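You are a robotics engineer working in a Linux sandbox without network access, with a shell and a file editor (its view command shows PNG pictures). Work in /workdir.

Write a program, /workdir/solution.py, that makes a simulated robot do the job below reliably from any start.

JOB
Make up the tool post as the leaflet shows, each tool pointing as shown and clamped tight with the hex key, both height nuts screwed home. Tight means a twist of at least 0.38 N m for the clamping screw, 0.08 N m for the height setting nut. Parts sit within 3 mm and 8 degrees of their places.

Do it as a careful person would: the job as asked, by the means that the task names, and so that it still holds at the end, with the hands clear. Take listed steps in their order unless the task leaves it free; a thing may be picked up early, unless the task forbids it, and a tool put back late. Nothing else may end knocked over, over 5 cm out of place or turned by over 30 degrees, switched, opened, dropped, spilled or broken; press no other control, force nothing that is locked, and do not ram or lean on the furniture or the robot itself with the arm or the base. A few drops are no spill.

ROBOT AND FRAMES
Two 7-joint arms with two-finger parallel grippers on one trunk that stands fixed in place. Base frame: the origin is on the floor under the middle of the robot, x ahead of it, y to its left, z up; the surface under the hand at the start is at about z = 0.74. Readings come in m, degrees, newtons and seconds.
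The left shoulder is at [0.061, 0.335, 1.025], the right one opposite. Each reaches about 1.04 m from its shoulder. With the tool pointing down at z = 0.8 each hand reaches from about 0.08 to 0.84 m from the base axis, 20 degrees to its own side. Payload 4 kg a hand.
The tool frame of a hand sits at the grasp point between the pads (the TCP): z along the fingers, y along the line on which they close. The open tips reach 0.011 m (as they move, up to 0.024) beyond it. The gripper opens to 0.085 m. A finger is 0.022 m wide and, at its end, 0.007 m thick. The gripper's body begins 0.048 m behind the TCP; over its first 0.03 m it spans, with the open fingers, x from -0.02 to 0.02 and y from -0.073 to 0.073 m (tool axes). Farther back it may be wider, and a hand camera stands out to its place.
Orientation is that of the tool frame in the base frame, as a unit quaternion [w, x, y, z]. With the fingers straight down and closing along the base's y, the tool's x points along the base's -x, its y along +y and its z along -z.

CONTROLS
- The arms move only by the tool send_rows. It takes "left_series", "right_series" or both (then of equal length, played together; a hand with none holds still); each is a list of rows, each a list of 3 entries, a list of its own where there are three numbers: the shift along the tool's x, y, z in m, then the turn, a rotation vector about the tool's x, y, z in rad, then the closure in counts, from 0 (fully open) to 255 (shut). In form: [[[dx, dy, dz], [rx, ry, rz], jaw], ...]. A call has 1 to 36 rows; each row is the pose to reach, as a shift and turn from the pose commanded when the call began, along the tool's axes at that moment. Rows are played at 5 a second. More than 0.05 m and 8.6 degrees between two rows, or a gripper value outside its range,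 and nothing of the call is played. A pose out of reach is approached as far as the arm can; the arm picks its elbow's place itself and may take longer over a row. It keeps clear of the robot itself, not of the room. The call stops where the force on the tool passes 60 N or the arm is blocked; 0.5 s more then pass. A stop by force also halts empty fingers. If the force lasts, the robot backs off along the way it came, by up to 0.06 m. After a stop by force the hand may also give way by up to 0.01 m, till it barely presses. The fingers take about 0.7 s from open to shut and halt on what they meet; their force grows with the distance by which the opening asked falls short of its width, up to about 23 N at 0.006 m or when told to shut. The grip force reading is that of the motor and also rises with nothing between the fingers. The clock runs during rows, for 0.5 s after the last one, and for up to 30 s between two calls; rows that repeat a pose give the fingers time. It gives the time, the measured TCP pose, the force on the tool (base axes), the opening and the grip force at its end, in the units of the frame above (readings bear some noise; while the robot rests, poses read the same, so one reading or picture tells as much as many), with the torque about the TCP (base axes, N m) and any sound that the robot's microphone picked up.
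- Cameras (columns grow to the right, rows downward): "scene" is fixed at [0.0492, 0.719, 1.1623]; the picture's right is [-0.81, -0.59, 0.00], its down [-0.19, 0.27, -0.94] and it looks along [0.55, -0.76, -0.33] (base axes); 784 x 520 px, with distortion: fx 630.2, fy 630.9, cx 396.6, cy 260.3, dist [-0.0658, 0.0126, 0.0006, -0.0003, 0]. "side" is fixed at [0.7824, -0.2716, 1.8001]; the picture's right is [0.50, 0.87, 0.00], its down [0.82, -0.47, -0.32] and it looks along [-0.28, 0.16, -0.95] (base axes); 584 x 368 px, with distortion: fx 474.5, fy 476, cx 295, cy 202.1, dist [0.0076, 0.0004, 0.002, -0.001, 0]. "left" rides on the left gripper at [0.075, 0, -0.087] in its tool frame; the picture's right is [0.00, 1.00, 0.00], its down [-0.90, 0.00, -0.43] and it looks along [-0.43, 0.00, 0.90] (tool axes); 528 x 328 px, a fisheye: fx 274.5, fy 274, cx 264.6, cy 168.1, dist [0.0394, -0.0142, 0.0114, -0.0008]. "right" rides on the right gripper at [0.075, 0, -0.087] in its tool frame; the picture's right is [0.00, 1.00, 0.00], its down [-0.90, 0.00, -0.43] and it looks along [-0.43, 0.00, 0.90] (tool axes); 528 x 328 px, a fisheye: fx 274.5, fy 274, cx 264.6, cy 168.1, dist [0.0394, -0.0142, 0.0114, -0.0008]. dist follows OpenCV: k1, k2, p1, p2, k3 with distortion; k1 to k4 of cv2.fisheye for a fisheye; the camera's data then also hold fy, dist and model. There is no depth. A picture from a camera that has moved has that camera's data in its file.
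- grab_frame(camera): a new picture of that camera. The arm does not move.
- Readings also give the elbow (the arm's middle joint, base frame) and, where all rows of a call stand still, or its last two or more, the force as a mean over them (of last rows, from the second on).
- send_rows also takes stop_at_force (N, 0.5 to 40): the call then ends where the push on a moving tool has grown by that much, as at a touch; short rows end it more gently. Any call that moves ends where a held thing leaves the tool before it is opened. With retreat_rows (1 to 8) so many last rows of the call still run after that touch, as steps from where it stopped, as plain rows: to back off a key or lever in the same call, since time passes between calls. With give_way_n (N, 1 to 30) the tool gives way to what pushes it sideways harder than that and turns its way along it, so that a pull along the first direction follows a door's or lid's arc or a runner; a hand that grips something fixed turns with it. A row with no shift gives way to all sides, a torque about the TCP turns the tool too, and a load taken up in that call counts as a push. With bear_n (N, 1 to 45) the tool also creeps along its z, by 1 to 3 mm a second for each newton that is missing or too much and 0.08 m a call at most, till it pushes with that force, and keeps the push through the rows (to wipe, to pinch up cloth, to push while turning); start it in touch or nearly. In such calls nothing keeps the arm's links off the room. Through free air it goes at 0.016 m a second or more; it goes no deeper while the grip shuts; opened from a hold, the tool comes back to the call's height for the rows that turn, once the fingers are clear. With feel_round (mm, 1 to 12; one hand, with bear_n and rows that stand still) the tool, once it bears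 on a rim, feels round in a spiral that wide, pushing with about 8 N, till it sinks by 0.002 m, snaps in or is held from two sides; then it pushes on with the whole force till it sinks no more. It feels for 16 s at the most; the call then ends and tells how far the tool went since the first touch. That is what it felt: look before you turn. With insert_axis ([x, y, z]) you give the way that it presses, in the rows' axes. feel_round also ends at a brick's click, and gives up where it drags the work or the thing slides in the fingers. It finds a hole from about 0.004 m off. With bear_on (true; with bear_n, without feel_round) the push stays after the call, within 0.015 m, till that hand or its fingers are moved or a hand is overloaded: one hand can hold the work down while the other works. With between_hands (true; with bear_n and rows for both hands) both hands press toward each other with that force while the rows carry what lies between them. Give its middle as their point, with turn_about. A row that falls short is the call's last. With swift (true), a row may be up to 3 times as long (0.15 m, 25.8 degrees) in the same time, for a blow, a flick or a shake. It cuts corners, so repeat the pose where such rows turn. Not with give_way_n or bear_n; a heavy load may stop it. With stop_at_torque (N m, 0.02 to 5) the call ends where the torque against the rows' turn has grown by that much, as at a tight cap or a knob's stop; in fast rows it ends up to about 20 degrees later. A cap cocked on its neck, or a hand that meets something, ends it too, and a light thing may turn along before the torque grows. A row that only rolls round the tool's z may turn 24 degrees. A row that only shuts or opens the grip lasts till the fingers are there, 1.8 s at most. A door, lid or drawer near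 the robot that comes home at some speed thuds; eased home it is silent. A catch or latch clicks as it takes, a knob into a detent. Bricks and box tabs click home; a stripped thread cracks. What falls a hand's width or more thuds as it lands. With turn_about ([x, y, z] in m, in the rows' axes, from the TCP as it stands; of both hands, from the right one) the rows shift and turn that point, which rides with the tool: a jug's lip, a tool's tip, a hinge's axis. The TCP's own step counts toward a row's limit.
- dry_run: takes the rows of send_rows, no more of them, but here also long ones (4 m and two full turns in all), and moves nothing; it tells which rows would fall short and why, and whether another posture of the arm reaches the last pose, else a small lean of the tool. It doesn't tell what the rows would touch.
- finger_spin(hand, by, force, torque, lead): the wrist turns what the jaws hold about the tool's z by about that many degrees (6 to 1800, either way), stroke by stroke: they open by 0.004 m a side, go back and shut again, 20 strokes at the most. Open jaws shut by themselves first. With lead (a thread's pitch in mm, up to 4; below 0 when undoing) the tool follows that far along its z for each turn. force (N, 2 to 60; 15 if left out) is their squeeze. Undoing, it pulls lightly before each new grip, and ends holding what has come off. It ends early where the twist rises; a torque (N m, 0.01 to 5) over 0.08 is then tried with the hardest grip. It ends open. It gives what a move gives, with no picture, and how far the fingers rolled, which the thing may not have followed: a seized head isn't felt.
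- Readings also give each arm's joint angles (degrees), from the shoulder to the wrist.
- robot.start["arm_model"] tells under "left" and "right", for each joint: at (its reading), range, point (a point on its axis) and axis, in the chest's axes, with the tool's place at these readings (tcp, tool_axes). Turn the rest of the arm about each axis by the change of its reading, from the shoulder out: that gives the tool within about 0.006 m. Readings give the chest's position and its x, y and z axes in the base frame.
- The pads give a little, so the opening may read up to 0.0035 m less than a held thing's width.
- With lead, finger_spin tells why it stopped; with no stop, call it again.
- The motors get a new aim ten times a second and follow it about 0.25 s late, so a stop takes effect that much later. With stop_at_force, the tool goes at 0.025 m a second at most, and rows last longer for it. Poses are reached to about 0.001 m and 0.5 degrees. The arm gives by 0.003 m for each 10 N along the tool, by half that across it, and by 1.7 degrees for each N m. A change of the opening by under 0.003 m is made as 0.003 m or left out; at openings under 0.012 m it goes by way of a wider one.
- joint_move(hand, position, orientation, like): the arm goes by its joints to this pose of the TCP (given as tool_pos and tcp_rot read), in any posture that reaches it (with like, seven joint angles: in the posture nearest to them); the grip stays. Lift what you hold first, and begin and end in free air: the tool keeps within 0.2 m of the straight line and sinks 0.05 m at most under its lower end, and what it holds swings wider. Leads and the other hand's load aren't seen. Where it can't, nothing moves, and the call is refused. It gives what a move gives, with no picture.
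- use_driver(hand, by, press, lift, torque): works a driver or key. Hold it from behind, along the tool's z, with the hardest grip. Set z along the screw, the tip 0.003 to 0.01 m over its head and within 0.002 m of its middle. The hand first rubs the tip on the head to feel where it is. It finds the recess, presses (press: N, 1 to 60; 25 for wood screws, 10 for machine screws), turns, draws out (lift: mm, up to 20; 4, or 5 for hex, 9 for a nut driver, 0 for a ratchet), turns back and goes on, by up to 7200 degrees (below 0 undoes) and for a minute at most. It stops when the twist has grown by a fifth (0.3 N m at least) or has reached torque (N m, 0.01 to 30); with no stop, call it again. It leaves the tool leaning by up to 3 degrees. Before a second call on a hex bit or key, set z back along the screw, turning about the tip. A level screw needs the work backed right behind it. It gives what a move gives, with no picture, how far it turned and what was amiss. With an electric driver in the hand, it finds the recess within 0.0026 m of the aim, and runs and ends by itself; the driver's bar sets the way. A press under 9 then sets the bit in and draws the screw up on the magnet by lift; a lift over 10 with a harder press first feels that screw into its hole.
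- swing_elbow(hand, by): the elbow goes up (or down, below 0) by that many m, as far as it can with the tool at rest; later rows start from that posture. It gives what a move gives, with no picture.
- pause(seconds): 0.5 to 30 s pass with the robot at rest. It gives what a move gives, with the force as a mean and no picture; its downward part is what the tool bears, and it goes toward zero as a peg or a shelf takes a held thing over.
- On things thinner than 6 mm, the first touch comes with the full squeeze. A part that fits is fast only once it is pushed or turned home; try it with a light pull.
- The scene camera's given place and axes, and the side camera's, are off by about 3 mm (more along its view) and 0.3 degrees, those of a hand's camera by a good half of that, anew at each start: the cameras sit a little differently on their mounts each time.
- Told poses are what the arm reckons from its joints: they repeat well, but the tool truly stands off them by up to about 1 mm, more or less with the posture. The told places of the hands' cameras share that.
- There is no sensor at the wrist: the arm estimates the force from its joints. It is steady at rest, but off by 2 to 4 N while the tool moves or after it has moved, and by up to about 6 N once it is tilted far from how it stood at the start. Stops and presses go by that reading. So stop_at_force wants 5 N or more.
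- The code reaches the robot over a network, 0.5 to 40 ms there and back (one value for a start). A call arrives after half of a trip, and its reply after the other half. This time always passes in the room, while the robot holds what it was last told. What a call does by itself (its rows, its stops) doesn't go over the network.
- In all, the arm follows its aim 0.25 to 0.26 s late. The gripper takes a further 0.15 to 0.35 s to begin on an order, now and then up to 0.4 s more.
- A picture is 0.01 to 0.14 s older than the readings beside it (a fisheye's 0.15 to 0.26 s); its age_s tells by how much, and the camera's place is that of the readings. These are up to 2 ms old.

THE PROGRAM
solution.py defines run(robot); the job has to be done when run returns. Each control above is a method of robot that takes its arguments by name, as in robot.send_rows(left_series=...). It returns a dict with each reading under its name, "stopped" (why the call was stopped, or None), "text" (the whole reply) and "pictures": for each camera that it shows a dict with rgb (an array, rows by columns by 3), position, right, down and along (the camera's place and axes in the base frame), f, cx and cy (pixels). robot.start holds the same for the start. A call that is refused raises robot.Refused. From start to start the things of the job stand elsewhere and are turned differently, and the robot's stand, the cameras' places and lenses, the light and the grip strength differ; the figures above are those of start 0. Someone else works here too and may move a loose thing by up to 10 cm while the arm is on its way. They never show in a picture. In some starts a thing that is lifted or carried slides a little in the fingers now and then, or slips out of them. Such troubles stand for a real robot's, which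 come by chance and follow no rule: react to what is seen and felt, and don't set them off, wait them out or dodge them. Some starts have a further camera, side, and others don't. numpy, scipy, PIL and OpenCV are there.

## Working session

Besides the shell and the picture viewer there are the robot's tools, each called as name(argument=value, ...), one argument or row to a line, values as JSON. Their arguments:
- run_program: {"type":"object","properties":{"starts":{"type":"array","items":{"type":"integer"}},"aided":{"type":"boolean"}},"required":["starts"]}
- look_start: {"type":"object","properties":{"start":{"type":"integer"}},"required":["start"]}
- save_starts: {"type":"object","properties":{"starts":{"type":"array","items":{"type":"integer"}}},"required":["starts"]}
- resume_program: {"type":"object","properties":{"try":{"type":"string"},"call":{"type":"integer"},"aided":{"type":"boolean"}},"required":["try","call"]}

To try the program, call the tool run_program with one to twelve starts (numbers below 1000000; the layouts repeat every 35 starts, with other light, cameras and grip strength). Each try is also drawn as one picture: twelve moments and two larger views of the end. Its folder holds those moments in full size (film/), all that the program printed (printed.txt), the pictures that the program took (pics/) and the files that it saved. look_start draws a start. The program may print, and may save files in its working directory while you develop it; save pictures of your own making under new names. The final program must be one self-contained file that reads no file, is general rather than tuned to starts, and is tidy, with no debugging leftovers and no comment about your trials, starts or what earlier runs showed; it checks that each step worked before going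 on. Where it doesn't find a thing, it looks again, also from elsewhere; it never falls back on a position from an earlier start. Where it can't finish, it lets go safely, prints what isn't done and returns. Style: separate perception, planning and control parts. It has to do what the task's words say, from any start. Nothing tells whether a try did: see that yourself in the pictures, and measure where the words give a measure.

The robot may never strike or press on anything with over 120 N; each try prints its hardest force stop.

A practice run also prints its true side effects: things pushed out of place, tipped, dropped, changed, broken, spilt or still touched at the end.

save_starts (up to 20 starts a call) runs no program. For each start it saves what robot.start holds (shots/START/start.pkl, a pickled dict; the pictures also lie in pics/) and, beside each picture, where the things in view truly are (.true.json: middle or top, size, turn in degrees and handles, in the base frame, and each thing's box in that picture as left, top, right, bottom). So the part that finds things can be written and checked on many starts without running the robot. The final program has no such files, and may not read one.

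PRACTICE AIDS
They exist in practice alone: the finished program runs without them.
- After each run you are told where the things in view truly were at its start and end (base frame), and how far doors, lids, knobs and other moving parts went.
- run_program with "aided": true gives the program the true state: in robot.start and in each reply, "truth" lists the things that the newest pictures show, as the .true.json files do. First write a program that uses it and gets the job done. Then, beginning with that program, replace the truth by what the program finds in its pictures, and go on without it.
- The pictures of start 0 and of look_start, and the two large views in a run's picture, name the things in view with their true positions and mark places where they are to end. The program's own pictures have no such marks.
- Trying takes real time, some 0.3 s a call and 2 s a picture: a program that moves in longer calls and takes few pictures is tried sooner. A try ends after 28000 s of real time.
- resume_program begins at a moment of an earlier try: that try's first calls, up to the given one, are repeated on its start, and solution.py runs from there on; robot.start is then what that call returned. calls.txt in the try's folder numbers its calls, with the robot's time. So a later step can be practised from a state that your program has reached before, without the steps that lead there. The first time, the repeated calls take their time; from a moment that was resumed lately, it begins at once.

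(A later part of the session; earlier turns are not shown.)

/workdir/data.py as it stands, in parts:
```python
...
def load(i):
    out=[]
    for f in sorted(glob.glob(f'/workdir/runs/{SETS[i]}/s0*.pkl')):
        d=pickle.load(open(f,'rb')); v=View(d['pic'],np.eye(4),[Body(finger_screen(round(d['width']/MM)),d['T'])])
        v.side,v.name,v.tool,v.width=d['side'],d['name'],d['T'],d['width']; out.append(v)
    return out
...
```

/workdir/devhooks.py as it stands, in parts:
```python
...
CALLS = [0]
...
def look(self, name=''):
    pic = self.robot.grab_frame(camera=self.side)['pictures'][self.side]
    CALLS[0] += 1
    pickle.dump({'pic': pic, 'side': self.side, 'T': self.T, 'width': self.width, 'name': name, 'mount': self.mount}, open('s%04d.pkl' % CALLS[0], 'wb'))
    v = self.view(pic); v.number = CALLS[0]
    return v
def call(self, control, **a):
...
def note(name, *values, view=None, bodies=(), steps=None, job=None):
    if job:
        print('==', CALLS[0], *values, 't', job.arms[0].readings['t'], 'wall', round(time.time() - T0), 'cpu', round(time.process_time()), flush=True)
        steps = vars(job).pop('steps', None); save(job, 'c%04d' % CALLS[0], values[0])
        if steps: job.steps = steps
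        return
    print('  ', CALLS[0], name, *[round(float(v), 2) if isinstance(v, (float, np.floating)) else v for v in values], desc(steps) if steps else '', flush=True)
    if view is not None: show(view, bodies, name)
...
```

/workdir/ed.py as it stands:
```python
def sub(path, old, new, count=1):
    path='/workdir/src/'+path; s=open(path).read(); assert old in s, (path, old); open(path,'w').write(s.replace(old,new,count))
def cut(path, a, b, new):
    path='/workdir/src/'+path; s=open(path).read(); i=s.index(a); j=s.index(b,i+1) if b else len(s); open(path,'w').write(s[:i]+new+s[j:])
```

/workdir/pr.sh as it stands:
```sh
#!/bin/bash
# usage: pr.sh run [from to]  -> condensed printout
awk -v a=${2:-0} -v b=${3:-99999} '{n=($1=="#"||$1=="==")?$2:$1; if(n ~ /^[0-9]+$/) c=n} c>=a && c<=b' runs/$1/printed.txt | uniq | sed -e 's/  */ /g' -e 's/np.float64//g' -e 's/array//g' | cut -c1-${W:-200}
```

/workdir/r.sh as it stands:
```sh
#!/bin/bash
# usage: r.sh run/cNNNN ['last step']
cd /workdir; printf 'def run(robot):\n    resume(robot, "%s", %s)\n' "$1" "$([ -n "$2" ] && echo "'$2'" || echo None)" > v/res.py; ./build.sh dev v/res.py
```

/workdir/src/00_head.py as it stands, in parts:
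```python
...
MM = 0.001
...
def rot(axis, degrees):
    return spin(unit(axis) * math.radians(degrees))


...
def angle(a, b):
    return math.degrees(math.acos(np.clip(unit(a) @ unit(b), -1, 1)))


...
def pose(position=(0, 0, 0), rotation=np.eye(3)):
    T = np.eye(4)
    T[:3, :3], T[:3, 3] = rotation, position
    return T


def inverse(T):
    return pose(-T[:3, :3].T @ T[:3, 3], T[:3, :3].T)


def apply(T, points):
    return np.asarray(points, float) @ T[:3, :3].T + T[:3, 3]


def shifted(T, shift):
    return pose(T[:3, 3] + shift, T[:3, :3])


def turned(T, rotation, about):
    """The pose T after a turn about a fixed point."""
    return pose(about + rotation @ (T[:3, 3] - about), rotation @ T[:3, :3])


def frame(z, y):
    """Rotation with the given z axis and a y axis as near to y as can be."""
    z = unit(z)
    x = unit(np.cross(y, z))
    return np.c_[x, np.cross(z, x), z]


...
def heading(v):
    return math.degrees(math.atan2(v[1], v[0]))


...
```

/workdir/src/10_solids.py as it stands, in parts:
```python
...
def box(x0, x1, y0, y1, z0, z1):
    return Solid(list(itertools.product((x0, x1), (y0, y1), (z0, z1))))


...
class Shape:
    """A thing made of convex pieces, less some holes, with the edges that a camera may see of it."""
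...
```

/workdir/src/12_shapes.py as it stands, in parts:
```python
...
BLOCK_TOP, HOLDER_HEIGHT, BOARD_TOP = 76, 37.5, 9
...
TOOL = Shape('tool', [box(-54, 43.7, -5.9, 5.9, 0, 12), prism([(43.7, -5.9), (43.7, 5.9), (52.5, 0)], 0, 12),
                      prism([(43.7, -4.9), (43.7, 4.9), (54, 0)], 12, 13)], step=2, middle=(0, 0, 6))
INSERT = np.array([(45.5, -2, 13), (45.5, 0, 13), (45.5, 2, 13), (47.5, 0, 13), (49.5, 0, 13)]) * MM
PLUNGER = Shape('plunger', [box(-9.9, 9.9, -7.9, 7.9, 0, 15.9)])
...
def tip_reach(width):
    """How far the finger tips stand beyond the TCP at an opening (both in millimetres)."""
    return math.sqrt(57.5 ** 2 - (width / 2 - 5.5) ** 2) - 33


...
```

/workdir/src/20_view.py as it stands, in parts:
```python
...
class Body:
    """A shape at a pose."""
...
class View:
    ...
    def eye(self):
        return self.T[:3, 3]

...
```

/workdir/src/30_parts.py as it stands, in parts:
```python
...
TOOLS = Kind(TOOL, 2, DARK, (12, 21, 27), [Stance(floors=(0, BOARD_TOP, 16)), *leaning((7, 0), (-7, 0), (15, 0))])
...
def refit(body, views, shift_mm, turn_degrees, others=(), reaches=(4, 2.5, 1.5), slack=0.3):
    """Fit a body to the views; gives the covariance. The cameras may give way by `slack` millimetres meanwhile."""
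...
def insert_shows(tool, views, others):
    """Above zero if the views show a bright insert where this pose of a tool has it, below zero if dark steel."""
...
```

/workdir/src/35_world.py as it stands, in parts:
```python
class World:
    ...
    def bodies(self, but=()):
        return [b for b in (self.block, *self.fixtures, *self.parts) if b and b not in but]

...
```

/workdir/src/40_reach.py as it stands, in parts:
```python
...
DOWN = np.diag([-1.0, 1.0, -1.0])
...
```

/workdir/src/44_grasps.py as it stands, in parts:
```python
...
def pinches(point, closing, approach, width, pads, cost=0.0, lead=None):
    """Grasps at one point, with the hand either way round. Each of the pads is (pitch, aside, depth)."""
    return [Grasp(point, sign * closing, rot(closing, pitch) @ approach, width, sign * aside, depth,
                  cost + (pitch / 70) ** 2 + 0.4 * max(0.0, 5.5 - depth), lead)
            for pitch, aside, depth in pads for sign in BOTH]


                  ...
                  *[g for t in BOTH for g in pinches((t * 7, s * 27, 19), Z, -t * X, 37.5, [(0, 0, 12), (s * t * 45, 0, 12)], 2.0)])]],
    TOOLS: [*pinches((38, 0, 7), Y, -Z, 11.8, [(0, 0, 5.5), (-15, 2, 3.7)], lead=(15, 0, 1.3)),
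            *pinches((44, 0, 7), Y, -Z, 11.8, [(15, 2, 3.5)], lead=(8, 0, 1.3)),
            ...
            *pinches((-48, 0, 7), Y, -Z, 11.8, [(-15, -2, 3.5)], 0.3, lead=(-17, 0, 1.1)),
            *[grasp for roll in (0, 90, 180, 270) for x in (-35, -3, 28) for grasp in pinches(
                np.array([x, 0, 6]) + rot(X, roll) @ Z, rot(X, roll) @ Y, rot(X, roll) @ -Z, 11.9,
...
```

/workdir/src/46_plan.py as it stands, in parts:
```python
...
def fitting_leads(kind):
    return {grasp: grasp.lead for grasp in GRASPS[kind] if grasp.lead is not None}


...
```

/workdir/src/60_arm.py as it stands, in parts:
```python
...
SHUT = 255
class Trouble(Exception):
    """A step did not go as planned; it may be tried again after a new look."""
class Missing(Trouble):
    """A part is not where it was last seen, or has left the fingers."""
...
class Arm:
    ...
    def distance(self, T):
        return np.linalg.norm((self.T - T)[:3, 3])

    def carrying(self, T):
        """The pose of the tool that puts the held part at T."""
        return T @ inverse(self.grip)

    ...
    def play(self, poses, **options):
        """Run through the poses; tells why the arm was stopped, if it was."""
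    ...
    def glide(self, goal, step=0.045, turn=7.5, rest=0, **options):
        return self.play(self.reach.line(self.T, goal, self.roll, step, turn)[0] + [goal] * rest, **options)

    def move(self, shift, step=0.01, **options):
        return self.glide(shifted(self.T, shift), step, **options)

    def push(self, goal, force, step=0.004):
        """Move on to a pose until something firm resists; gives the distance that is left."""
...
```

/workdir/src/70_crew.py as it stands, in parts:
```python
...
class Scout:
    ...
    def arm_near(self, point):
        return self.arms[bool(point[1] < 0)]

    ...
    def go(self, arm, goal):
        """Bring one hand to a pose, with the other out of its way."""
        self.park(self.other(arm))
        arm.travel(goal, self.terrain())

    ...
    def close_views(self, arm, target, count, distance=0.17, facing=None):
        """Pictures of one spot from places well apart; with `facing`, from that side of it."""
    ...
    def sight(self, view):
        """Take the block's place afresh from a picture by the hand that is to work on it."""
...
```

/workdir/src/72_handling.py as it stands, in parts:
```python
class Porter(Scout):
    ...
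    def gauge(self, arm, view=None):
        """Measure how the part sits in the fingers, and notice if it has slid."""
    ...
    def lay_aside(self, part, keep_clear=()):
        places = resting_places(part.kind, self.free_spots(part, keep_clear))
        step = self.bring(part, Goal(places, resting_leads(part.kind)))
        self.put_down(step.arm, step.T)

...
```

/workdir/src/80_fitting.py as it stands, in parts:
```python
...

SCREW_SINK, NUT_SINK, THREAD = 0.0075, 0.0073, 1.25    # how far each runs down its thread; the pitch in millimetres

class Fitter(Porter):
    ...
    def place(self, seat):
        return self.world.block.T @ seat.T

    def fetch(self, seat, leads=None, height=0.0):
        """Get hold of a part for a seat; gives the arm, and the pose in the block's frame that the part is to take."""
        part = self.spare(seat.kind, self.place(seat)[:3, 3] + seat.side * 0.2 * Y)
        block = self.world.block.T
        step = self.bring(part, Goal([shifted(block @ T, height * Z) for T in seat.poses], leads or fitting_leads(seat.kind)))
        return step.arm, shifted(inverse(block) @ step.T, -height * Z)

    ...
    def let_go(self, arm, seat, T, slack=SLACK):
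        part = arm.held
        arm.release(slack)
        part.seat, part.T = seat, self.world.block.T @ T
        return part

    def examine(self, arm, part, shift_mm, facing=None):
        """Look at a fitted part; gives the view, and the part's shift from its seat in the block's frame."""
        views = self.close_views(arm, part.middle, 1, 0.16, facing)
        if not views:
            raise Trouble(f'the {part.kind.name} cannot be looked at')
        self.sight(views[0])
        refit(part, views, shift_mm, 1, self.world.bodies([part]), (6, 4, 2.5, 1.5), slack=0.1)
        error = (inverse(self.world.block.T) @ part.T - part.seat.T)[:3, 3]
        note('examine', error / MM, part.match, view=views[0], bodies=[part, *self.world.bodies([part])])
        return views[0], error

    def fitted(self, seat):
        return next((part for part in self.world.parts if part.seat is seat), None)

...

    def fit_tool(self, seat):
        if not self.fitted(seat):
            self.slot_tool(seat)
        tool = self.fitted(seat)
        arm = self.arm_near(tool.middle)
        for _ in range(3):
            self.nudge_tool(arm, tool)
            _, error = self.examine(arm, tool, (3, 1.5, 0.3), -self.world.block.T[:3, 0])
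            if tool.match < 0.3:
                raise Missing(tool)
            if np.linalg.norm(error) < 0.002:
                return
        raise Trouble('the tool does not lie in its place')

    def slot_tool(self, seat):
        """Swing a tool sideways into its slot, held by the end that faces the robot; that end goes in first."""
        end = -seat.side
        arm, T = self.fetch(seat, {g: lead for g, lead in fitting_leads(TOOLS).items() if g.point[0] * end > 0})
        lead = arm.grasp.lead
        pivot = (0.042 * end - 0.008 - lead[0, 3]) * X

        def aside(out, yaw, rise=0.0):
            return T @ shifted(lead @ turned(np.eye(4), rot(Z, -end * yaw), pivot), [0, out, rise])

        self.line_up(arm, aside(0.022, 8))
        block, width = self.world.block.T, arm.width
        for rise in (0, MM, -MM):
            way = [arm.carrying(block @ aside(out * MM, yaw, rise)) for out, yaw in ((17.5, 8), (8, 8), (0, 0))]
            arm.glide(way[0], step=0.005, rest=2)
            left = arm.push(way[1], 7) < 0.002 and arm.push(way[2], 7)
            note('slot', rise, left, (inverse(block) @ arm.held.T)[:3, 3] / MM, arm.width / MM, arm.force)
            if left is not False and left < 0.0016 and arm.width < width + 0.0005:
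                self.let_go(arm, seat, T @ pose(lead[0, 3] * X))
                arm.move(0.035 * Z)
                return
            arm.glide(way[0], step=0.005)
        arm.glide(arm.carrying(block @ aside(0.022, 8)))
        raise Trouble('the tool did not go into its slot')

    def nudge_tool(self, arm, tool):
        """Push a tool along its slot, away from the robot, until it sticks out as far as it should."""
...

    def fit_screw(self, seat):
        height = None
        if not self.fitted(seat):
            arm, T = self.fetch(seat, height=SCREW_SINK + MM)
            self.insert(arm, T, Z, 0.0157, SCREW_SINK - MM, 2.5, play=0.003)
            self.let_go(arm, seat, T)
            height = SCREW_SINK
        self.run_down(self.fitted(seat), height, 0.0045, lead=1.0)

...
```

```bash
cd /workdir && cat src/84_key.py src/86_shove.py src/90_job.py
```

```text
KEY_DOWN = pose(rotation=rot(Y, 90)) @ pose([-0.0327, 0, -0.0917])    # the key, standing on its short end
SOCKET_DEPTH, LEVER, DROOP = 0.0047, 0.04, 3
TIGHT = 0.8    # N m on the key; twice what is asked for, as the arm feels it only roughly


class Tightener(Fitter):
    """Work with the hex key."""

    key_home = None

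    def head(self, seat):
        return apply(self.place(seat), 0.028 * Z)

    def key_poses(self, seat, height):
        return [pose(self.head(seat) + height * Z, rot(Z, yaw)) @ KEY_DOWN for yaw in range(0, 360, 15)]

    def can_drive(self, arm, seat, shift=0.0):
        return arm.reach.slack(pose(self.head(seat) + 0.065 * Z + shift, DOWN)) > 0.011

    def take_key(self, arm, seat):
        key = self.spare(KEYS, self.head(seat))
        if self.other(arm).held is key and self.other(arm).grasp is GRASPS[KEYS][0]:
            self.return_key()
        if self.key_home is None:
            self.inspect(self.arm_near(key.middle), key)
            self.key_home = key.T
        self.bring(key, Goal(self.key_poses(seat, 0.005), fitting_leads(KEYS), arm))

    def return_key(self):
        key = self.spare(KEYS, self.world.block.middle)
        if self.key_home is None:
            return
        if key not in self.loose() or np.linalg.norm(key.middle - apply(self.key_home, KEY.middle)) > 0.02:
            step = self.bring(key, Goal([self.key_home], resting_leads(KEYS)))
            self.put_down(step.arm, step.T)
        self.inspect(self.arm_near(key.middle), key)
        if np.linalg.norm(key.middle - apply(self.key_home, KEY.middle)) > 0.02:
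            raise Trouble('the key does not lie in its place')

    def tighten(self, seat):
        """Each screw falls to the arm that is nearer to the block if that one reaches it, so the key seldom changes hands."""
        arm = self.arm_near(self.world.home[:3, 3])
        if not all(self.can_drive(arm, s) for s in SCREW_SEATS if s.side == seat.side):
            arm = self.arm_near(self.head(seat))
        self.take_key(arm, seat)
        self.engage(arm, seat)
        key, axis = arm.held, self.head(seat)
        arm.glide(turned(arm.T, rot(Z, 4), axis), turn=2, rest=2)
        arm.release()
        self.grip_key(arm, key, axis, LEVER)
        twist = self.wrench(arm, axis)
        arm.release()
        self.grip_key(arm, key, axis, 0)
        arm.glide(turned(arm.T, spin(swing(arm.T[:3, 2], -Z)), axis - SOCKET_DEPTH * Z), turn=1.5)
        for turn in (0, 3, -6, 3):
            arm.glide(turned(arm.T, rot(Z, turn), axis), turn=2)
            if not arm.move(0.012 * Z, step=0.002, stop_at_force=9):
                break
        arm.move(0.012 * Z)
        if twist < TIGHT:
            raise Trouble('the key did not get the screw tight')

    def engage(self, arm, seat):
        """Get the key's short end into a screw, and turn as far as a grip on the key's bend can."""
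        tools = [T @ arm.grasp.T for T in self.key_poses(seat, 0.02)]
        tool = tools[np.argmin(abs(arm.reach.posture(tools)[2] + 75))]
        self.go(arm, tool)
        view = arm.look()
        self.sight(view)
        self.gauge(arm, view)
        tip = apply(arm.held.T @ inverse(KEY_DOWN), np.zeros(3))
        if np.linalg.norm(apply(inverse(arm.T), tip)[:2]) > 0.005:
            self.return_key()
            raise Trouble('the key has turned in the fingers')
        arm.move(self.head(seat) + 0.005 * Z - tip, step=0.005, rest=2)
        stopped = arm.call('use_driver', hand=arm.side, by=1800, press=10, lift=5, torque=0.6)['stopped'] or ''
        sunk = self.head(seat) - apply(arm.held.T @ inverse(KEY_DOWN), np.zeros(3))
        note('driven', sunk / MM, arm.roll, arm.force, arm.width / MM)
        if 'twist' not in stopped or sunk[2] < 0.4 * SOCKET_DEPTH or np.linalg.norm(sunk[:2]) > 0.005:
            arm.move(0.02 * Z, step=0.004)
            raise Trouble('the key did not get into the screw')

    def grip_key(self, arm, key, axis, lever):
        """Slide the open fingers along the key that stands in a screw, and shut them so far from its bend."""
        grasp = GRASPS[KEYS][0]
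        upright = pose(axis - SOCKET_DEPTH * Z, rot(Z, heading(np.cross(arm.T[:3, 1], -Z)))) @ KEY_DOWN
        across = (upright @ grasp.T)[:3, 1]
        key.T = turned(upright, rot(across, DROOP), axis - SOCKET_DEPTH * Z)
        goal = key.T @ grasp.T
        if lever:    # the wrist stays over the screw, so that it needs no more reach
            goal = turned(upright @ grasp.T, rot(across, -math.degrees(lever / 0.27)), axis + 0.3 * Z)
        arm.glide(goal, step=0.01, rest=2)
        taken = arm.take(key, grasp)
        note('key grip', lever, arm.width / MM, arm.force, view=arm.look(), bodies=[key])
        if not taken:
            arm.release()
            arm.move(0.03 * Z)
            raise Missing(key)

    def wrench(self, arm, axis):
        """Turn the key by its long arm until the screw holds against it; gives the twist that was felt."""
        start, width, idle = arm.T, arm.width, arm.force
        for turn in np.arange(2.5, 75, 2.5):
            arm.glide(turned(start, rot(Z, -turn), axis), turn=1.5, rest=2)
            pried = np.clip((arm.width - width) / 0.0015, 0, 1)
            twist = np.cross(arm.T[:3, 3] - axis, arm.force - idle)[2] + pried * 0.018 * arm.reading('grasp_force')
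            note('wrench', turn, twist, arm.force - idle, arm.width / MM, arm.reading('moment')[2])
            if twist > TIGHT or arm.roll > 172 or np.linalg.norm(arm.force - idle) > 20:
                break
        arm.glide(turned(arm.T, rot(Z, 12), axis), turn=2, rest=2)
        return twist


class Mover(Tightener):
    """Drawing the block within reach of an upright hand, and putting it back."""

    rest_home = None

    def shove(self, body, face, distance, width, tilt, depth=0.0):
        """Slide a body along the x axis of `face` with two fingers, which bear on it at that pose `depth` above their tips."""
        way = np.sign(distance)
        bearing = pose(np.array([-11 * way, 0, tip_reach(width / MM)]) * MM - depth * Z)
        touch = face @ pose(rotation=rot(Y, -tilt) @ DOWN) @ inverse(bearing)
        back, terrain = -way * 0.008 * face[:3, 0], self.terrain([body])
        choices = [(arm, shifted(touch @ pose(rotation=rot(Z, turn)), back)) for arm in self.arms for turn in (0, 180)]
        arm, start = min(choices, key=lambda choice: min(terrain.crowding(choice[1], width), 20) + sum(
            choice[0].reach.strain(shifted(choice[1], shift)) for shift in (0.03 * Z, distance * face[:3, 0])))
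        arm.jaw = jaw_for(width)
        self.go(arm, shifted(start, 0.03 * Z))
        if arm.push(start, 10, step=0.01) > 0.003:
            arm.move(0.03 * Z)
            raise Trouble(f'something is in the way of the hand by the {body.shape.name}')
        arm.glide(shifted(start, distance * face[:3, 0] - back), step=0.004, rest=5)
        note('shoved', arm.force, (arm.T - start)[:3, 3] / MM, distance / MM)
        moved = (arm.T - start)[:3, 3] @ face[:3, 0] - way * 0.008
        arm.move(2 * back + 0.004 * Z, step=0.005)
        arm.move(0.04 * Z)
        return arm, shifted(body.T, moved * face[:3, 0])

    def shove_block(self, distance):
        world = self.world
        face = world.block.T @ pose(np.array([41.9, 0, BLOCK_TOP] if distance < 0 else [-41.9, 0, 52]) * MM)
        arm, T = self.shove(world.block, face, distance, 0.05, 22, 0.022 * (distance < 0))
        world.move_block(T)
        self.find_block_again(T[:3, 3])

    def shove_rest(self, distance):
        """Slide the key's rest, with the key on it, square to its long sides."""
        world, rest = self.world, self.world.rest
        across = rest.T @ pose(rotation=rot(Z, 90 * np.sign(rest.T[0, 1])))
        arm, T = self.shove(rest, across @ pose([-0.035 * np.sign(distance), 0, 0.003]), distance, 0.05, 0)
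        for part in self.loose():
            if overlap(part, rest) > -0.003:
                part.T = T @ inverse(rest.T) @ part.T
        rest.T = T
        refit(rest, self.close_views(arm, rest.middle, 2, 0.22), (4, 4, 0.1), (0, 0, 3), world.bodies([rest]), (9, 6, 3, 1.5))
        note('rest', (rest.T - T)[:3, 3] / MM, rest.match)

    def shortfall(self):
        """By how much the block stands too far off."""
        for pull in np.arange(0, 0.2, 0.003):
            shift = -pull * self.world.block.T[:3, 0]
            if all(any(self.can_drive(arm, seat, shift) for arm in self.arms) for seat in SCREW_SEATS):
                return pull
        raise Trouble('the block is out of reach')

    def draw_in(self):
        world = self.world
        for _ in range(3):
            if not self.shortfall():
                return
            pull = max(self.shortfall() + 0.008, 0.02)
            zone = [Body(BLOCK, world.block.T @ pose(-d * X)) for d in np.arange(pull + 0.015, -0.03, -0.02)]
            push = self.rest_shift(zone[0])
            if push:
                zone += [Body(REST, shifted(world.rest.T, d * X)) for d in (-push - 0.01, 0.03)]
            for part in self.loose():
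                if part.kind is not KEYS and not outside(apply(part.T, part.shape.skin), zone, 0.01).all():
                    self.lay_aside(part, zone)
            if push:
                self.rest_home = world.rest.T if self.rest_home is None else self.rest_home
                self.shove_rest(-push)
            self.shove_block(-pull)
        raise Trouble('the block did not come within reach')

    def rest_shift(self, block):
        """How far the key's rest has to give way to the block."""
        rest = self.world.rest
        if rest is None:
            return 0.0
        corners = apply(inverse(block.T) @ rest.T, REST.skin)
        reach = corners[abs(corners[:, 1]) < 0.09, 0].max(initial=-1) + 0.06
        room = apply(rest.T, REST.corners)[:, 0].min() - self.world.front + 0.015
        return min(reach + 0.005, room) if reach > 0.008 else 0.0

    def push_back(self):
        world = self.world
        for _ in range(3):
            distance = (inverse(world.block.T) @ world.home)[0, 3]
            if distance < 0.02:
                break
            self.shove_block(distance)
        if self.rest_home is not None and np.linalg.norm((self.rest_home - world.rest.T)[:3, 3]) > 0.02:
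            self.shove_rest(np.linalg.norm((self.rest_home - world.rest.T)[:3, 3]))


class Job(Mover):
    """The leaflet's steps in their order, each tried again when it goes wrong."""

    def steps(self):
        fit = {PLUNGERS: self.fit_plunger, SPINDLES: self.fit_spindle, HOLDERS: self.fit_holder, TOOLS: self.fit_tool,
               SCREWS: self.fit_screw, NUTS: self.fit_nut}
        fitting = [(f'fit {seat.name}', functools.partial(fit[seat.kind], seat)) for seat in SEATS]
        return [('find the things', self.survey), ('draw the block within reach', self.draw_in), *fitting[:-2],
                *[(f'tighten {seat.name}', functools.partial(self.tighten, seat)) for seat in SCREW_SEATS],
                ('put the key back', self.return_key), *fitting[-2:], ('put the block back', self.push_back)]

    def attempt(self, name, action, tries=7):
        """Tells whether the action got done."""
        trouble = None
        for failures in range(tries):
            note('STEP', name, failures, job=self)
            try:
                if trouble:
                    self.recover(trouble, failures)
                action()
                return True
            except Trouble as error:
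                print(f'{name}: {error}')
                trouble = error
        return False

    def recover(self, trouble, failures):
        world = self.world
        if isinstance(trouble, Missing):
            part = trouble.part
            world.parts = [p for p in world.parts if p is not part]
            self.search_near(part.middle, 0.13)
            return
        held = [arm.held for arm in self.arms if arm.held and arm.held.kind is not KEYS]
        if failures % 3 == 0 and world.home is not None:
            for part in held:
                self.lay_aside(part)
            self.search_all()

    def let_be(self):
        """Put down whatever is held, and take both hands away."""
        for arm in self.arms:
            if arm.held:
                self.attempt('put down what is held', self.return_key if arm.held.kind is KEYS else
                             functools.partial(self.lay_aside, arm.held), 2)
        for arm in self.arms:
            self.attempt(f'take the {arm.side} hand away', functools.partial(self.park, arm), 2)

    def carry_out(self, first=0):
        steps = self.steps()[first:]
        while steps and self.attempt(*steps[0]):
            steps.pop(0)
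        self.let_be()
        print('Not done: ' + ', '.join(name for name, _ in steps) if steps else 'The tool post is made up.')


def run(robot):
    Job(robot).carry_out()
```

View /workdir/start0/pics/000_side.png

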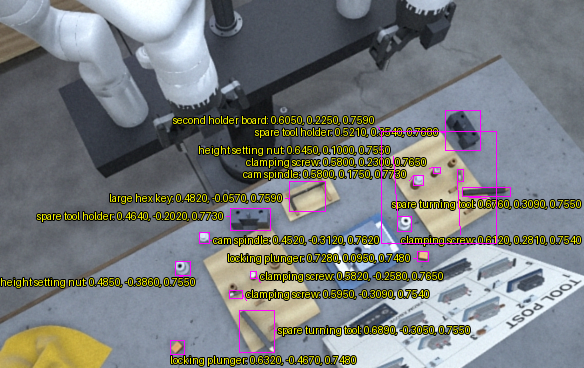

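```bash
cd /workdir && ls runs | tail -8; ls runs/032_start0 | head -80; cat t30.py dev.py mont.py; ./pr.sh 032_start0 | tail -70; nproc
```

```text
026_start0
027_start0
028_start0
029_start0
030_start0
030_start22
031_start22
032_start0
c0200.state
c0231.state
c0257.state
c0288.state
c0320.state
c0382.state
c0418.state
c0454.state
c0541.state
c0565.state
c0605.state
c0679.state
c0732.state
c0784.state
calls.txt
film
film.png
o0210_inspect.jpg
o0216_hover.jpg
o0220_gauge.jpg
o0224_block.jpg
o0224_gauge.jpg
o0231_block.jpg
o0231_examine.jpg
o0238_inspect.jpg
o0242_hover.jpg
o0246_gauge.jpg
o0250_block.jpg
o0250_gauge.jpg
o0257_block.jpg
o0257_examine.jpg
o0266_inspect.jpg
o0270_hover.jpg
o0274_gauge.jpg
o0278_block.jpg
o0278_gauge.jpg
o0296_inspect.jpg
o0300_hover.jpg
o0304_gauge.jpg
o0308_block.jpg
o0308_gauge.jpg
o0330_inspect.jpg
o0334_hover.jpg
o0338_gauge.jpg
o0342_block.jpg
o0342_gauge.jpg
o0358_block.jpg
o0358_examine.jpg
o0370_block.jpg
o0370_examine.jpg
o0382_block.jpg
o0382_examine.jpg
o0394_block.jpg
o0394_examine.jpg
o0406_block.jpg
o0406_examine.jpg
o0418_block.jpg
o0418_examine.jpg
o0430_block.jpg
o0430_examine.jpg
o0442_block.jpg
o0442_examine.jpg
o0454_block.jpg
o0454_examine.jpg
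o0517_block.jpg
o0517_examine.jpg
o0529_block.jpg
o0529_examine.jpg
o0541_block.jpg
o0541_examine.jpg
o0553_block.jpg
o0553_examine.jpg
o0565_block.jpg
o0565_examine.jpg
o0574_inspect.jpg
o0578_hover.jpg
o0582_gauge.jpg
o0586_block.jpg
o0586_gauge.jpg
o0605_block.jpg
exec(open('/workdir/dev.py').read())
exec(open('/workdir/devhooks.py').read())
def shot(run,n):
    d=pickle.load(open(f'/workdir/runs/{run}/s%04d.pkl'%n,'rb')); v=View(d['pic'],d['mount'],[Body(finger_screen(round(d['width']/MM)),d['T'])]); v.tool=d['T']; v.side=d['side']; return v
import pickle,sys,glob,json,time,inspect
from mont import mont
for f in sorted(glob.glob('/workdir/src/[0-9]*.py')): exec(compile(open(f).read(),f,'exec'))
np.set_printoptions(precision=4,suppress=True,linewidth=160)
def q2R(q): return Rotation.from_quat([q[1], q[2], q[3], q[0]]).as_matrix()
def V(f,mount=np.eye(4)): return View(pickle.load(open(f,'rb'))['pic'],mount)
def rect(v,o,ex,ey,xr,yr,ppm=6,gamma=0.6,grid=10):
    xs=np.arange(xr[0]*ppm,xr[1]*ppm)/ppm; ys=np.arange(yr[1]*ppm,yr[0]*ppm,-1)/ppm
    P=np.array(o)+xs[None,:,None]*1e-3*np.array(ex)+ys[:,None,None]*1e-3*np.array(ey)
    uv=v.project(P).astype(np.float32)
    im=cv2.remap(v.rgb[:,:,::-1].copy(),uv[...,0],uv[...,1],cv2.INTER_CUBIC)
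    im=(255*(im/255.)**gamma).astype(np.uint8); g=im.copy()
    for x in range(-300,300,grid):
        if xr[0]<=x<xr[1]:
            c=int((x-xr[0])*ppm); g[:,c]=(0,0,255) if x==0 else (0,255,0); cv2.putText(im,str(x),(c+1,im.shape[0]-3),0,0.35,(0,0,255),1)
        if yr[0]<x<=yr[1]:
            c=int((yr[1]-x)*ppm); g[c]=(0,0,255) if x==0 else (0,255,0); cv2.putText(im,str(x),(1,c-2),0,0.35,(0,0,255),1)
    return cv2.addWeighted(im,0.75,g,0.25,0)
def overlay(v,bodies,size=400,focus=None,gamma=0.7,pad=1.25,half=None):
    focus=bodies[0] if focus is None else focus
    uv=v.project(apply(focus.T,focus.shape.corners)); c=(uv.min(0)+uv.max(0))/2; h=half or max((uv.max(0)-uv.min(0)).max()/2*pad,20)
    s=size/2/h; M=np.array([[s,0,size/2-s*c[0]],[0,s,size/2-s*c[1]]])
    im=cv2.warpAffine(v.rgb[:,:,::-1].copy(),M,(size,size),flags=cv2.INTER_CUBIC); im=(255*(im/255.)**gamma).astype(np.uint8)
    for b in bodies:
        t=Trace(b,v,2,[o for o in bodies if o is not b]); m=t.match()
        for p,k in zip(t.pixels,m): cv2.circle(im,tuple(np.round((s*(p-c)+size/2)*16).astype(int).tolist()),16,(0,int(255*k),int(255*(1-k))),-1,cv2.LINE_AA,4)
    return im
def truth(i):
    T={}
    for f in glob.glob(f'/workdir/shots/{i%35}/pics/*.true.json'):
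        for t in json.load(open(f))['things']: T[(t['name'],tuple(t['centre']))]=t
    return list(T.values())
import sys,cv2,numpy as np
def mont(files,cols,out,scale=1.0,labels=None):
    ims=[cv2.imread(f) if isinstance(f,str) else f for f in files]
    ims=[cv2.resize(i,None,fx=scale,fy=scale,interpolation=cv2.INTER_AREA if scale<1 else cv2.INTER_CUBIC) for i in ims]
    h=max(i.shape[0] for i in ims);w=max(i.shape[1] for i in ims)
    rows=(len(ims)+cols-1)//cols
    M=np.zeros((rows*h,cols*w,3),np.uint8)
    for k,i in enumerate(ims):
        r,c=divmod(k,cols);M[r*h:r*h+i.shape[0],c*w:c*w+i.shape[1]]=i
        if labels: cv2.putText(M,str(labels[k]),(c*w+3,r*h+14),0,0.5,(0,255,255),1)
    cv2.imwrite(out,M)
if __name__=='__main__':
    mont(sys.argv[4:],int(sys.argv[2]),sys.argv[1],float(sys.argv[3]),[f.split('/')[-1] for f in sys.argv[4:]])
 # 521 822.8 send_rows ['stopped in row 2 (left hand): force'] [ 0.2 -1.1 1.9]
 # 522 823.9 send_rows ['stopped in row 2 (left hand): force'] [ 1.4 -1.9 1.8]
 # 523 825.0 send_rows ['stopped in row 3 (left hand): force'] [ 1.7 -1.7 1.6]
 # 524 826.1 send_rows ['stopped in row 3 (left hand): force'] [ 1.9 -1.5 1.6]
 529 block [-0.4 0.03 0. ] 0.72 
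 529 examine [ 2.35 -0.83 -0. ] 0.62 
 # 533 843.7 send_rows ['stopped in row 2 (left hand): force'] [0.1 0.3 1.1]
 # 534 844.8 send_rows ['stopped in row 2 (left hand): force'] [-0.1 0. -0.1]
 # 535 845.9 send_rows ['stopped in row 3 (left hand): force'] [ 0.4 -0.1 0.3]
 # 536 847.0 send_rows ['stopped in row 3 (left hand): force'] [ 0.5 -0.4 0.3]
 541 block [ 0. -0.04 0. ] 0.68 
 541 examine [1.85 2.27 0.01] 0.67 
fit the left tool: the tool does not lie in its place
== 541 fit the left tool 4 t 855.8 wall 507 cpu 41
 # 545 864.8 send_rows ['stopped in row 2 (left hand): force'] [ 0.1 -0.8 1.2]
 # 546 865.8 send_rows ['stopped in row 2 (left hand): force'] [ 0.8 -1.2 0.4]
 # 547 866.9 send_rows ['stopped in row 3 (left hand): force'] [ 1. -1.1 0. ]
 # 548 868.0 send_rows ['stopped in row 3 (left hand): force'] [ 0.6 -1.2 0. ]
 553 block [-0.19 0.01 0. ] 0.7 
 553 examine [1.77 2.41 0.02] 0.6 
 # 557 885.8 send_rows ['stopped in row 2 (left hand): force'] [ 1. -0.4 2.8]
 # 558 886.9 send_rows ['stopped in row 2 (left hand): force'] [ 2.1 -0.2 1.8]
 # 559 888.0 send_rows ['stopped in row 3 (left hand): force'] [ 2.3 -0.4 1.3]
 # 560 889.1 send_rows ['stopped in row 3 (left hand): force'] [ 2.2 -0.3 1. ]
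 565 block [ 0.28 -0.17 -0. ] 0.74 
 565 examine [-0.24 -0.29 0.01] 0.57 
== 565 fit the right tool 0 t 898.0 wall 536 cpu 42
 565 plan tool 3.18 pick r g1 tilt1 | place r g1 tilt0
 574 inspect tool [-0.52 0.57 -0.03] 0.69 
 574 plan tool 3.13 pick r g1 tilt0 | place r g1 tilt0
 578 hover [0.12 0.08 0.07] 0.71 
 580 took 12.0 11.8 22.3 
 582 gauge [-0.23 0.25 0.12] [-0.03 0.19 0.3 ] 0.65 
 582 plan tool 3.12 place r g1 tilt0
 586 block [-0.07 0.42 0. ] 0.72 
 586 gauge [-0.25 0.22 -0.09] [-0.04 0.03 0. ] 0.66 
 589 slot 0 0.0 [-23.03 -67.5 40.52] 12.0 [1. 0.2 0.5] 
 # 595 949.8 send_rows ['stopped in row 2 (right hand): force'] [1.1 0.3 3.1]
 # 596 950.9 send_rows ['stopped in row 1 (right hand): force'] [ 0. -0.1 3.8]
 # 597 952.5 send_rows ['stopped in row 5 (right hand): force'] [-0.1 0.7 3.4]
 # 598 954.0 send_rows ['stopped in row 4 (right hand): force'] [0.7 0.3 3.6]
 # 599 955.1 send_rows ['stopped in row 2 (right hand): force'] [ 0.6 -0.4 4. ]
 605 block [ 0.01 -0.32 0. ] 0.71 
 605 examine [-2.58 1.89 0.01] 0.18 
fit the right tool: a tool is not where it should be
== 605 fit the right tool 1 t 965.7 wall 582 cpu 46
 625 found [] {'tool': 1} 
 679 found [('tool', ([632. , 78. , 747.8]), (0.6))] {} 
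 679 plan tool inf 
fit the right tool: there is no way to take hold of the tool
== 679 fit the right tool 2 t 1058.8 wall 658 cpu 63
 679 plan tool inf 
fit the right tool: there is no way to take hold of the tool
== 679 fit the right tool 3 t 1058.8 wall 658 cpu 64
 732 found [] {} 
 732 plan tool inf 
fit the right tool: there is no way to take hold of the tool
== 732 fit the right tool 4 t 1125.8 wall 707 cpu 70
 732 plan tool inf 
fit the right tool: there is no way to take hold of the tool
== 732 fit the right tool 5 t 1125.8 wall 707 cpu 71
 732 plan tool inf 
fit the right tool: there is no way to take hold of the tool
== 732 fit the right tool 6 t 1125.8 wall 707 cpu 71
 784 found [] {} 
 784 plan tool inf 
fit the right tool: there is no way to take hold of the tool
== 784 take the left hand away 0 t 1186.6 wall 757 cpu 78
== 784 take the right hand away 0 t 1186.6 wall 757 cpu 78
Not done: fit the right tool, fit the far left screw, fit the near left screw, fit the far right screw, fit the near right screw, tighten the far left screw, tighten the near left screw, tighten the f
2
```

```bash
cd /workdir && cat > p1.py <<'EOF'
exec(open('/workdir/ed.py').read())
sub('12_shapes.py', "INSERT = np", "TOOL_ENDS = Shape('ends', TOOL.solids, [box(-51.5, 36, -9, 9, -3, 16)], step=1.2, middle=(0, 0, 6))    # outside its holder\nINSERT = np")
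cut('44_grasps.py', "    TOOLS: [*pinches((38", "            *[grasp for roll in", """    TOOLS: [*[grasp for x, lead in ((25, 24), (-30, -35)) for z, depth in ((7, 5.5), (9, 4.5))
              for grasp in pinches((x, 0, z), Y, -Z, 11.8, [(0, 0, depth)], lead=(lead, 0, 1.3))],
""")
sub('44_grasps.py', "for x in (-35, -3, 28) for grasp", "for x in (-42, -3, 36) for grasp")
cut('80_fitting.py', "    def examine(", "    def fitted(", '''    def examine(self, arm, part, shift_mm, facing=None, shape=None, spot=None):
        """Look at a fitted part, or at that `shape` of it; gives the view, and its shift from the seat in the block's frame."""
        views = self.close_views(arm, part.middle if spot is None else apply(part.T, spot), 1, 0.16, facing)
        if not views:
            raise Trouble(f'the {part.kind.name} cannot be looked at')
        self.sight(views[0])
        body = Body(shape or part.shape, part.T)
        refit(body, views, shift_mm, 1, self.world.bodies([part]), (6, 4, 2.5, 1.5), slack=0.1)
        part.T, part.match = body.T, body.match
        error = (inverse(self.world.block.T) @ part.T - part.seat.T)[:3, 3]
        note('examine', error / MM, part.match, view=views[0], bodies=[body, *self.world.bodies([part])])
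        return views[0], error

''')
cut('80_fitting.py', "    def fit_tool(", "    def fit_screw(", '''    def fit_tool(self, seat):
        if not self.fitted(seat):
            self.slot_tool(seat)
        tool = self.fitted(seat)
        arm = self.arm_near(self.place(seat)[:3, 3])
        for _ in range(3):
            self.nudge_tool(arm, tool)
            view, error = self.examine(arm, tool, (2.5, 1.5, 0.3), Z, TOOL_ENDS, INSERT[0])
            note('insert shows', insert_shows(tool, [view], ()))
            if tool.match < 0.3 or insert_shows(tool, [view], ()) < 0:
                raise Missing(tool)
            if np.linalg.norm(error) < 0.0022:
                return
        raise Trouble('the tool does not lie in its place')

    def bed_tool(self, arm, T):
        """Press the held tool on its holder's top, which lays it level in the fingers and tells how high it hangs."""
        along = arm.grasp.point[0] * X
        bed = pose(np.array([-30, np.sign(T[1, 3]) * 71, HOLDER_TOP]) * MM, T[:3, :3]) @ pose(-along)
        self.go(arm, self.world.block.T @ shifted(bed, 0.035 * Z) @ arm.grasp.T)
        view = arm.look()
        self.sight(view)
        self.gauge(arm, view)
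        bed = self.world.block.T @ bed
        slid = apply(arm.grasp.T @ arm.grip, arm.grasp.point)[0] - along[0]
        arm.glide(shifted(bed @ arm.grasp.T, 0.012 * Z), step=0.008)
        left = arm.push(shifted(bed @ arm.grasp.T, -0.004 * Z), 8, step=0.003)
        note('bed', left / MM - 4, slid / MM, arm.force)
        rise = arm.T[2, 3] - (bed @ arm.grasp.T)[2, 3]
        arm.grip = arm.first_grip = inverse(arm.grasp.T) @ pose([slid, 0, -rise])
        arm.move(0.004 * Z, step=0.002)
        if not 0.002 < left < 0.009:
            arm.move(0.03 * Z)
            self.lay_aside(arm.held)
            raise Trouble('the tool has slid in the fingers')
        return slid

    def slot_tool(self, seat):
        """Swing a tool sideways into its slot, held towards the end that faces the robot; that end goes in first."""
        end = -seat.side
        arm, T = self.fetch(seat, {g: lead for g, lead in fitting_leads(TOOLS).items() if g.point[0] * end > 0})
        slid = self.bed_tool(arm, T)
        lead = shifted(arm.grasp.lead, slid * X)
        pivot = (0.042 * end - 0.008 - lead[0, 3]) * X

        def aside(out, yaw, rise=0.0):
            swung = shifted(lead @ turned(np.eye(4), rot(Z, -end * yaw), pivot), np.array([0, out, rise]) * MM)
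            return arm.carrying(self.world.block.T @ T @ swung)

        width, clear = arm.width, aside(21, 10, 32)
        arm.glide(clear, step=0.008, turn=3)
        for rise in (0, 0.9, -0.9):
            arm.glide(aside(19, 10, rise), step=0.008, rest=2)
            left = arm.push(aside(9, 10, rise), 9)
            if left < 0.002:
                left = arm.push(aside(-0.5, 0, rise), 9)
            note('slot', rise, left / MM, (inverse(self.world.block.T) @ arm.held.T)[:3, 3] / MM, arm.width / MM, arm.force)
            if arm.distance(aside(-0.5, 0, rise)) < 0.002 and arm.width < width + 0.0006:
                self.let_go(arm, seat, T @ pose(lead[0, 3] * X))
                arm.move(0.035 * Z)
                return
            arm.glide(aside(19, 10, rise), step=0.005)
        arm.glide(clear, step=0.008)
        raise Trouble('the tool did not go into its slot')

    def nudge_tool(self, arm, tool):
        """Push a tool along its slot, away from the robot, until it sticks out as far as it should."""
        block, seat = self.world.block.T, tool.seat
        near_end = np.array([-46, 69, 44] if seat.side > 0 else [-60.8, -70.5, 44]) * MM
        behind = max(0.0, (seat.T - inverse(block) @ tool.T)[0, 3])
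        edge = block @ pose(near_end, rot(Y, -10) @ DOWN) @ pose(np.array([11, 0, -tip_reach(0)]) * MM)
        goal, back = min([edge, edge @ pose(rotation=rot(Z, 180))], key=arm.reach.strain), -(behind + 0.008) * block[:3, 0]
        arm.jaw = SHUT
        self.go(arm, shifted(goal, back + 0.02 * Z))
        if arm.push(shifted(goal, back), 10, step=0.01) < 0.003:
            arm.push(goal, 10)
            arm.glide(goal, rest=2) if arm.distance(goal) < 0.002 else None
            tool.T = shifted(self.place(seat), (arm.T - goal)[:3, 3] @ block[:3, 0] * block[:3, 0])
        note('nudged', (arm.T - goal)[:3, 3] / MM, arm.force)
        arm.play([shifted(arm.T, -0.006 * block[:3, 0] + z * Z) for z in (0.001, 0.01, 0.025)])

''')
sub('80_fitting.py', "            arm.glide(goal, rest=2) if arm.distance(goal) < 0.002 else None\n", "")
sub('80_fitting.py', "SCREW_SINK, NUT_SINK", "HOLDER_TOP = 30.3 + HOLDER_HEIGHT\nSCREW_SINK, NUT_SINK")
s=open('devhooks.py').read()
s=s.replace("    v = self.view(pic); v.number = CALLS[0]\n","    v = self.view(pic); v.number = CALLS[0]; v.truth = r.get('truth')\n").replace("    pic = self.robot.grab_frame(camera=self.side)['pictures'][self.side]\n","    r = self.robot.grab_frame(camera=self.side); pic = r['pictures'][self.side]\n")
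s=s.replace("    print('  ', CALLS[0], name, *[","""    if view is not None and getattr(view, 'truth', None) and name != 'block':
        b = bodies[0]; c = apply(b.T, b.shape.corners); c = (c.min(0) + c.max(0)) / 2
        ts = [t for t in view.truth if {'ends': 'tool'}.get(b.shape.name, b.shape.name) in t['name'] and ('holder' in t['name']) == (b.shape.name == 'holder') and 'board' not in t['name']]
        if ts:
            t = min(ts, key=lambda t: np.linalg.norm(t['centre'] - c))
            values = (*values, 'TRUE', (t['centre'] - c) / MM, 'yaw', t['yaw'], round(heading(b.T[:3, 0])), 'tilt', t['tilt'], round(angle(b.T[:3, 2], Z), 1))
    print('  ', CALLS[0], name, *[""")
open('devhooks.py','w').write(s)
EOF
python3 p1.py && python3 -c "
import json;print(json.load(open('/workdir/shots/0/pics/000_side.true.json'))['things'][:3])"; ./r.sh 032_start0/c0320 'fit the near right screw'
```

```text
[{'name': 'locking plunger', 'centre': [0.632, -0.467, 0.748], 'size': [0.02, 0.016, 0.016], 'yaw': -72.0, 'tilt': 0, 'foot_top_z': [0.74, 0.756], 'box': [170, 340, 184, 354]}, {'name': 'cam spindle', 'centre': [0.452, -0.312, 0.762], 'size': [0.022, 0.022, 0.044], 'yaw': 132.0, 'tilt': 0, 'foot_top_z': [0.74, 0.784], 'box': [199, 232, 209, 243]}, {'name': 'spare tool holder', 'centre': [0.464, -0.202, 0.773], 'size': [0.035, 0.084, 0.056], 'yaw': 150.0, 'tilt': 9, 'foot_top_z': [0.74, 0.806], 'box': [230, 208, 270, 230]}]
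2615 solution.py
```

resume_program(
  try="032_start0",
  call=320,
  aided=true,
)

```text
start 0: the program ran to its end; ended at 657 s after 108 calls; force stops 0; side effects: none; picture: runs/033_start0/film.png
truly, at the start (base frame, m): locking plunger middle [0.632, -0.467, 0.748], turned -72.0 degrees; cam spindle middle [0.452, -0.312, 0.762], turned 132.0 degrees; spare tool holder middle [0.464, -0.202, 0.773], turned 150.0 degrees; spare turning tool middle [0.689, -0.305, 0.755], turned 101.0 degrees; locking plunger middle [0.728, 0.095, 0.748], turned -130.0 degrees; cam spindle middle [0.58, 0.175, 0.773], turned -90.0 degrees; spare tool holder middle [0.521, 0.354, 0.768], turned 85.0 degrees; spare turning tool middle [0.676, 0.309, 0.755], turned 155.0 degrees; clamping screw middle [0.582, -0.258, 0.765], turned -89.0 degrees; clamping screw middle [0.595, -0.309, 0.754], turned 133.0 degrees; height setting nut middle [0.485, -0.386, 0.755], turned 1.0 degrees; clamping screw middle [0.58, 0.23, 0.765], turned -90.0 degrees; clamping screw middle [0.612, 0.281, 0.754], turned -158.0 degrees; height setting nut middle [0.645, 0.1, 0.755], turned 53.0 degrees; large hex key middle [0.482, -0.057, 0.759], turned -95.0 degrees; second holder board middle [0.605, 0.225, 0.759], turned -90.0 degrees
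truly, at the end (base frame, m): cam spindle middle [0.655, -0.041, 0.81], turned 90.0 degrees; spare tool holder middle [0.655, -0.079, 0.798], turned -90.0 degrees; spare turning tool middle [0.689, -0.305, 0.755], turned 101.0 degrees; cam spindle middle [0.655, 0.001, 0.81], turned 150.0 degrees; spare tool holder middle [0.655, 0.04, 0.798], turned 90.0 degrees; spare turning tool middle [0.676, 0.309, 0.755], turned 155.0 degrees; clamping screw middle [0.582, -0.258, 0.765], turned -89.0 degrees; clamping screw middle [0.595, -0.309, 0.754], turned 133.0 degrees; height setting nut middle [0.485, -0.386, 0.755], turned 1.0 degrees; clamping screw middle [0.58, 0.23, 0.765], turned -90.0 degrees; clamping screw middle [0.612, 0.281, 0.754], turned -158.0 degrees; height setting nut middle [0.645, 0.1, 0.755], turned 53.0 degrees; first holder board middle [0.607, -0.253, 0.759], turned -89.0 degrees
== 320 fit the left tool 0 t 511.8 wall 99 cpu 1
   320 plan tool inf 
fit the left tool: there is no way to take hold of the tool
== 320 fit the left tool 1 t 511.8 wall 100 cpu 2
   320 plan tool inf 
fit the left tool: there is no way to take hold of the tool
== 320 fit the left tool 2 t 511.8 wall 100 cpu 2
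   320 plan tool inf 
fit the left tool: there is no way to take hold of the tool
== 320 fit the left tool 3 t 511.8 wall 100 cpu 2
   373 found [('screw', array([ 597.56, -309.59,  754.55]), np.float64(0.44))] {} 
   373 plan tool inf 
fit the left tool: there is no way to take hold of the tool
== 373 fit the left tool 4 t 571.6 wall 156 cpu 17
   373 plan tool inf 
fit the left tool: there is no way to take hold of the tool
== 373 fit the left tool 5 t 571.6 wall 157 cpu 18
   373 plan tool inf 
fit the left tool: there is no way to take hold of the tool
== 373 fit the left tool 6 t 571.6 wall 157 cpu 18
   426 gone screw [ 597.56 -309.59  754.55] 
   426 found [('screw', array([ 595.68, -308.99,  755.05]), np.float64(0.57))] {} 
   426 plan tool inf 
fit the left tool: there is no way to take hold of the tool
== 426 take the left hand away 0 t 647.1 wall 214 cpu 30
== 426 take the right hand away 0 t 647.1 wall 214 cpu 30
Not done: fit the left tool, fit the right tool, fit the far left screw, fit the near left screw, fit the far right screw, fit the near right screw
```

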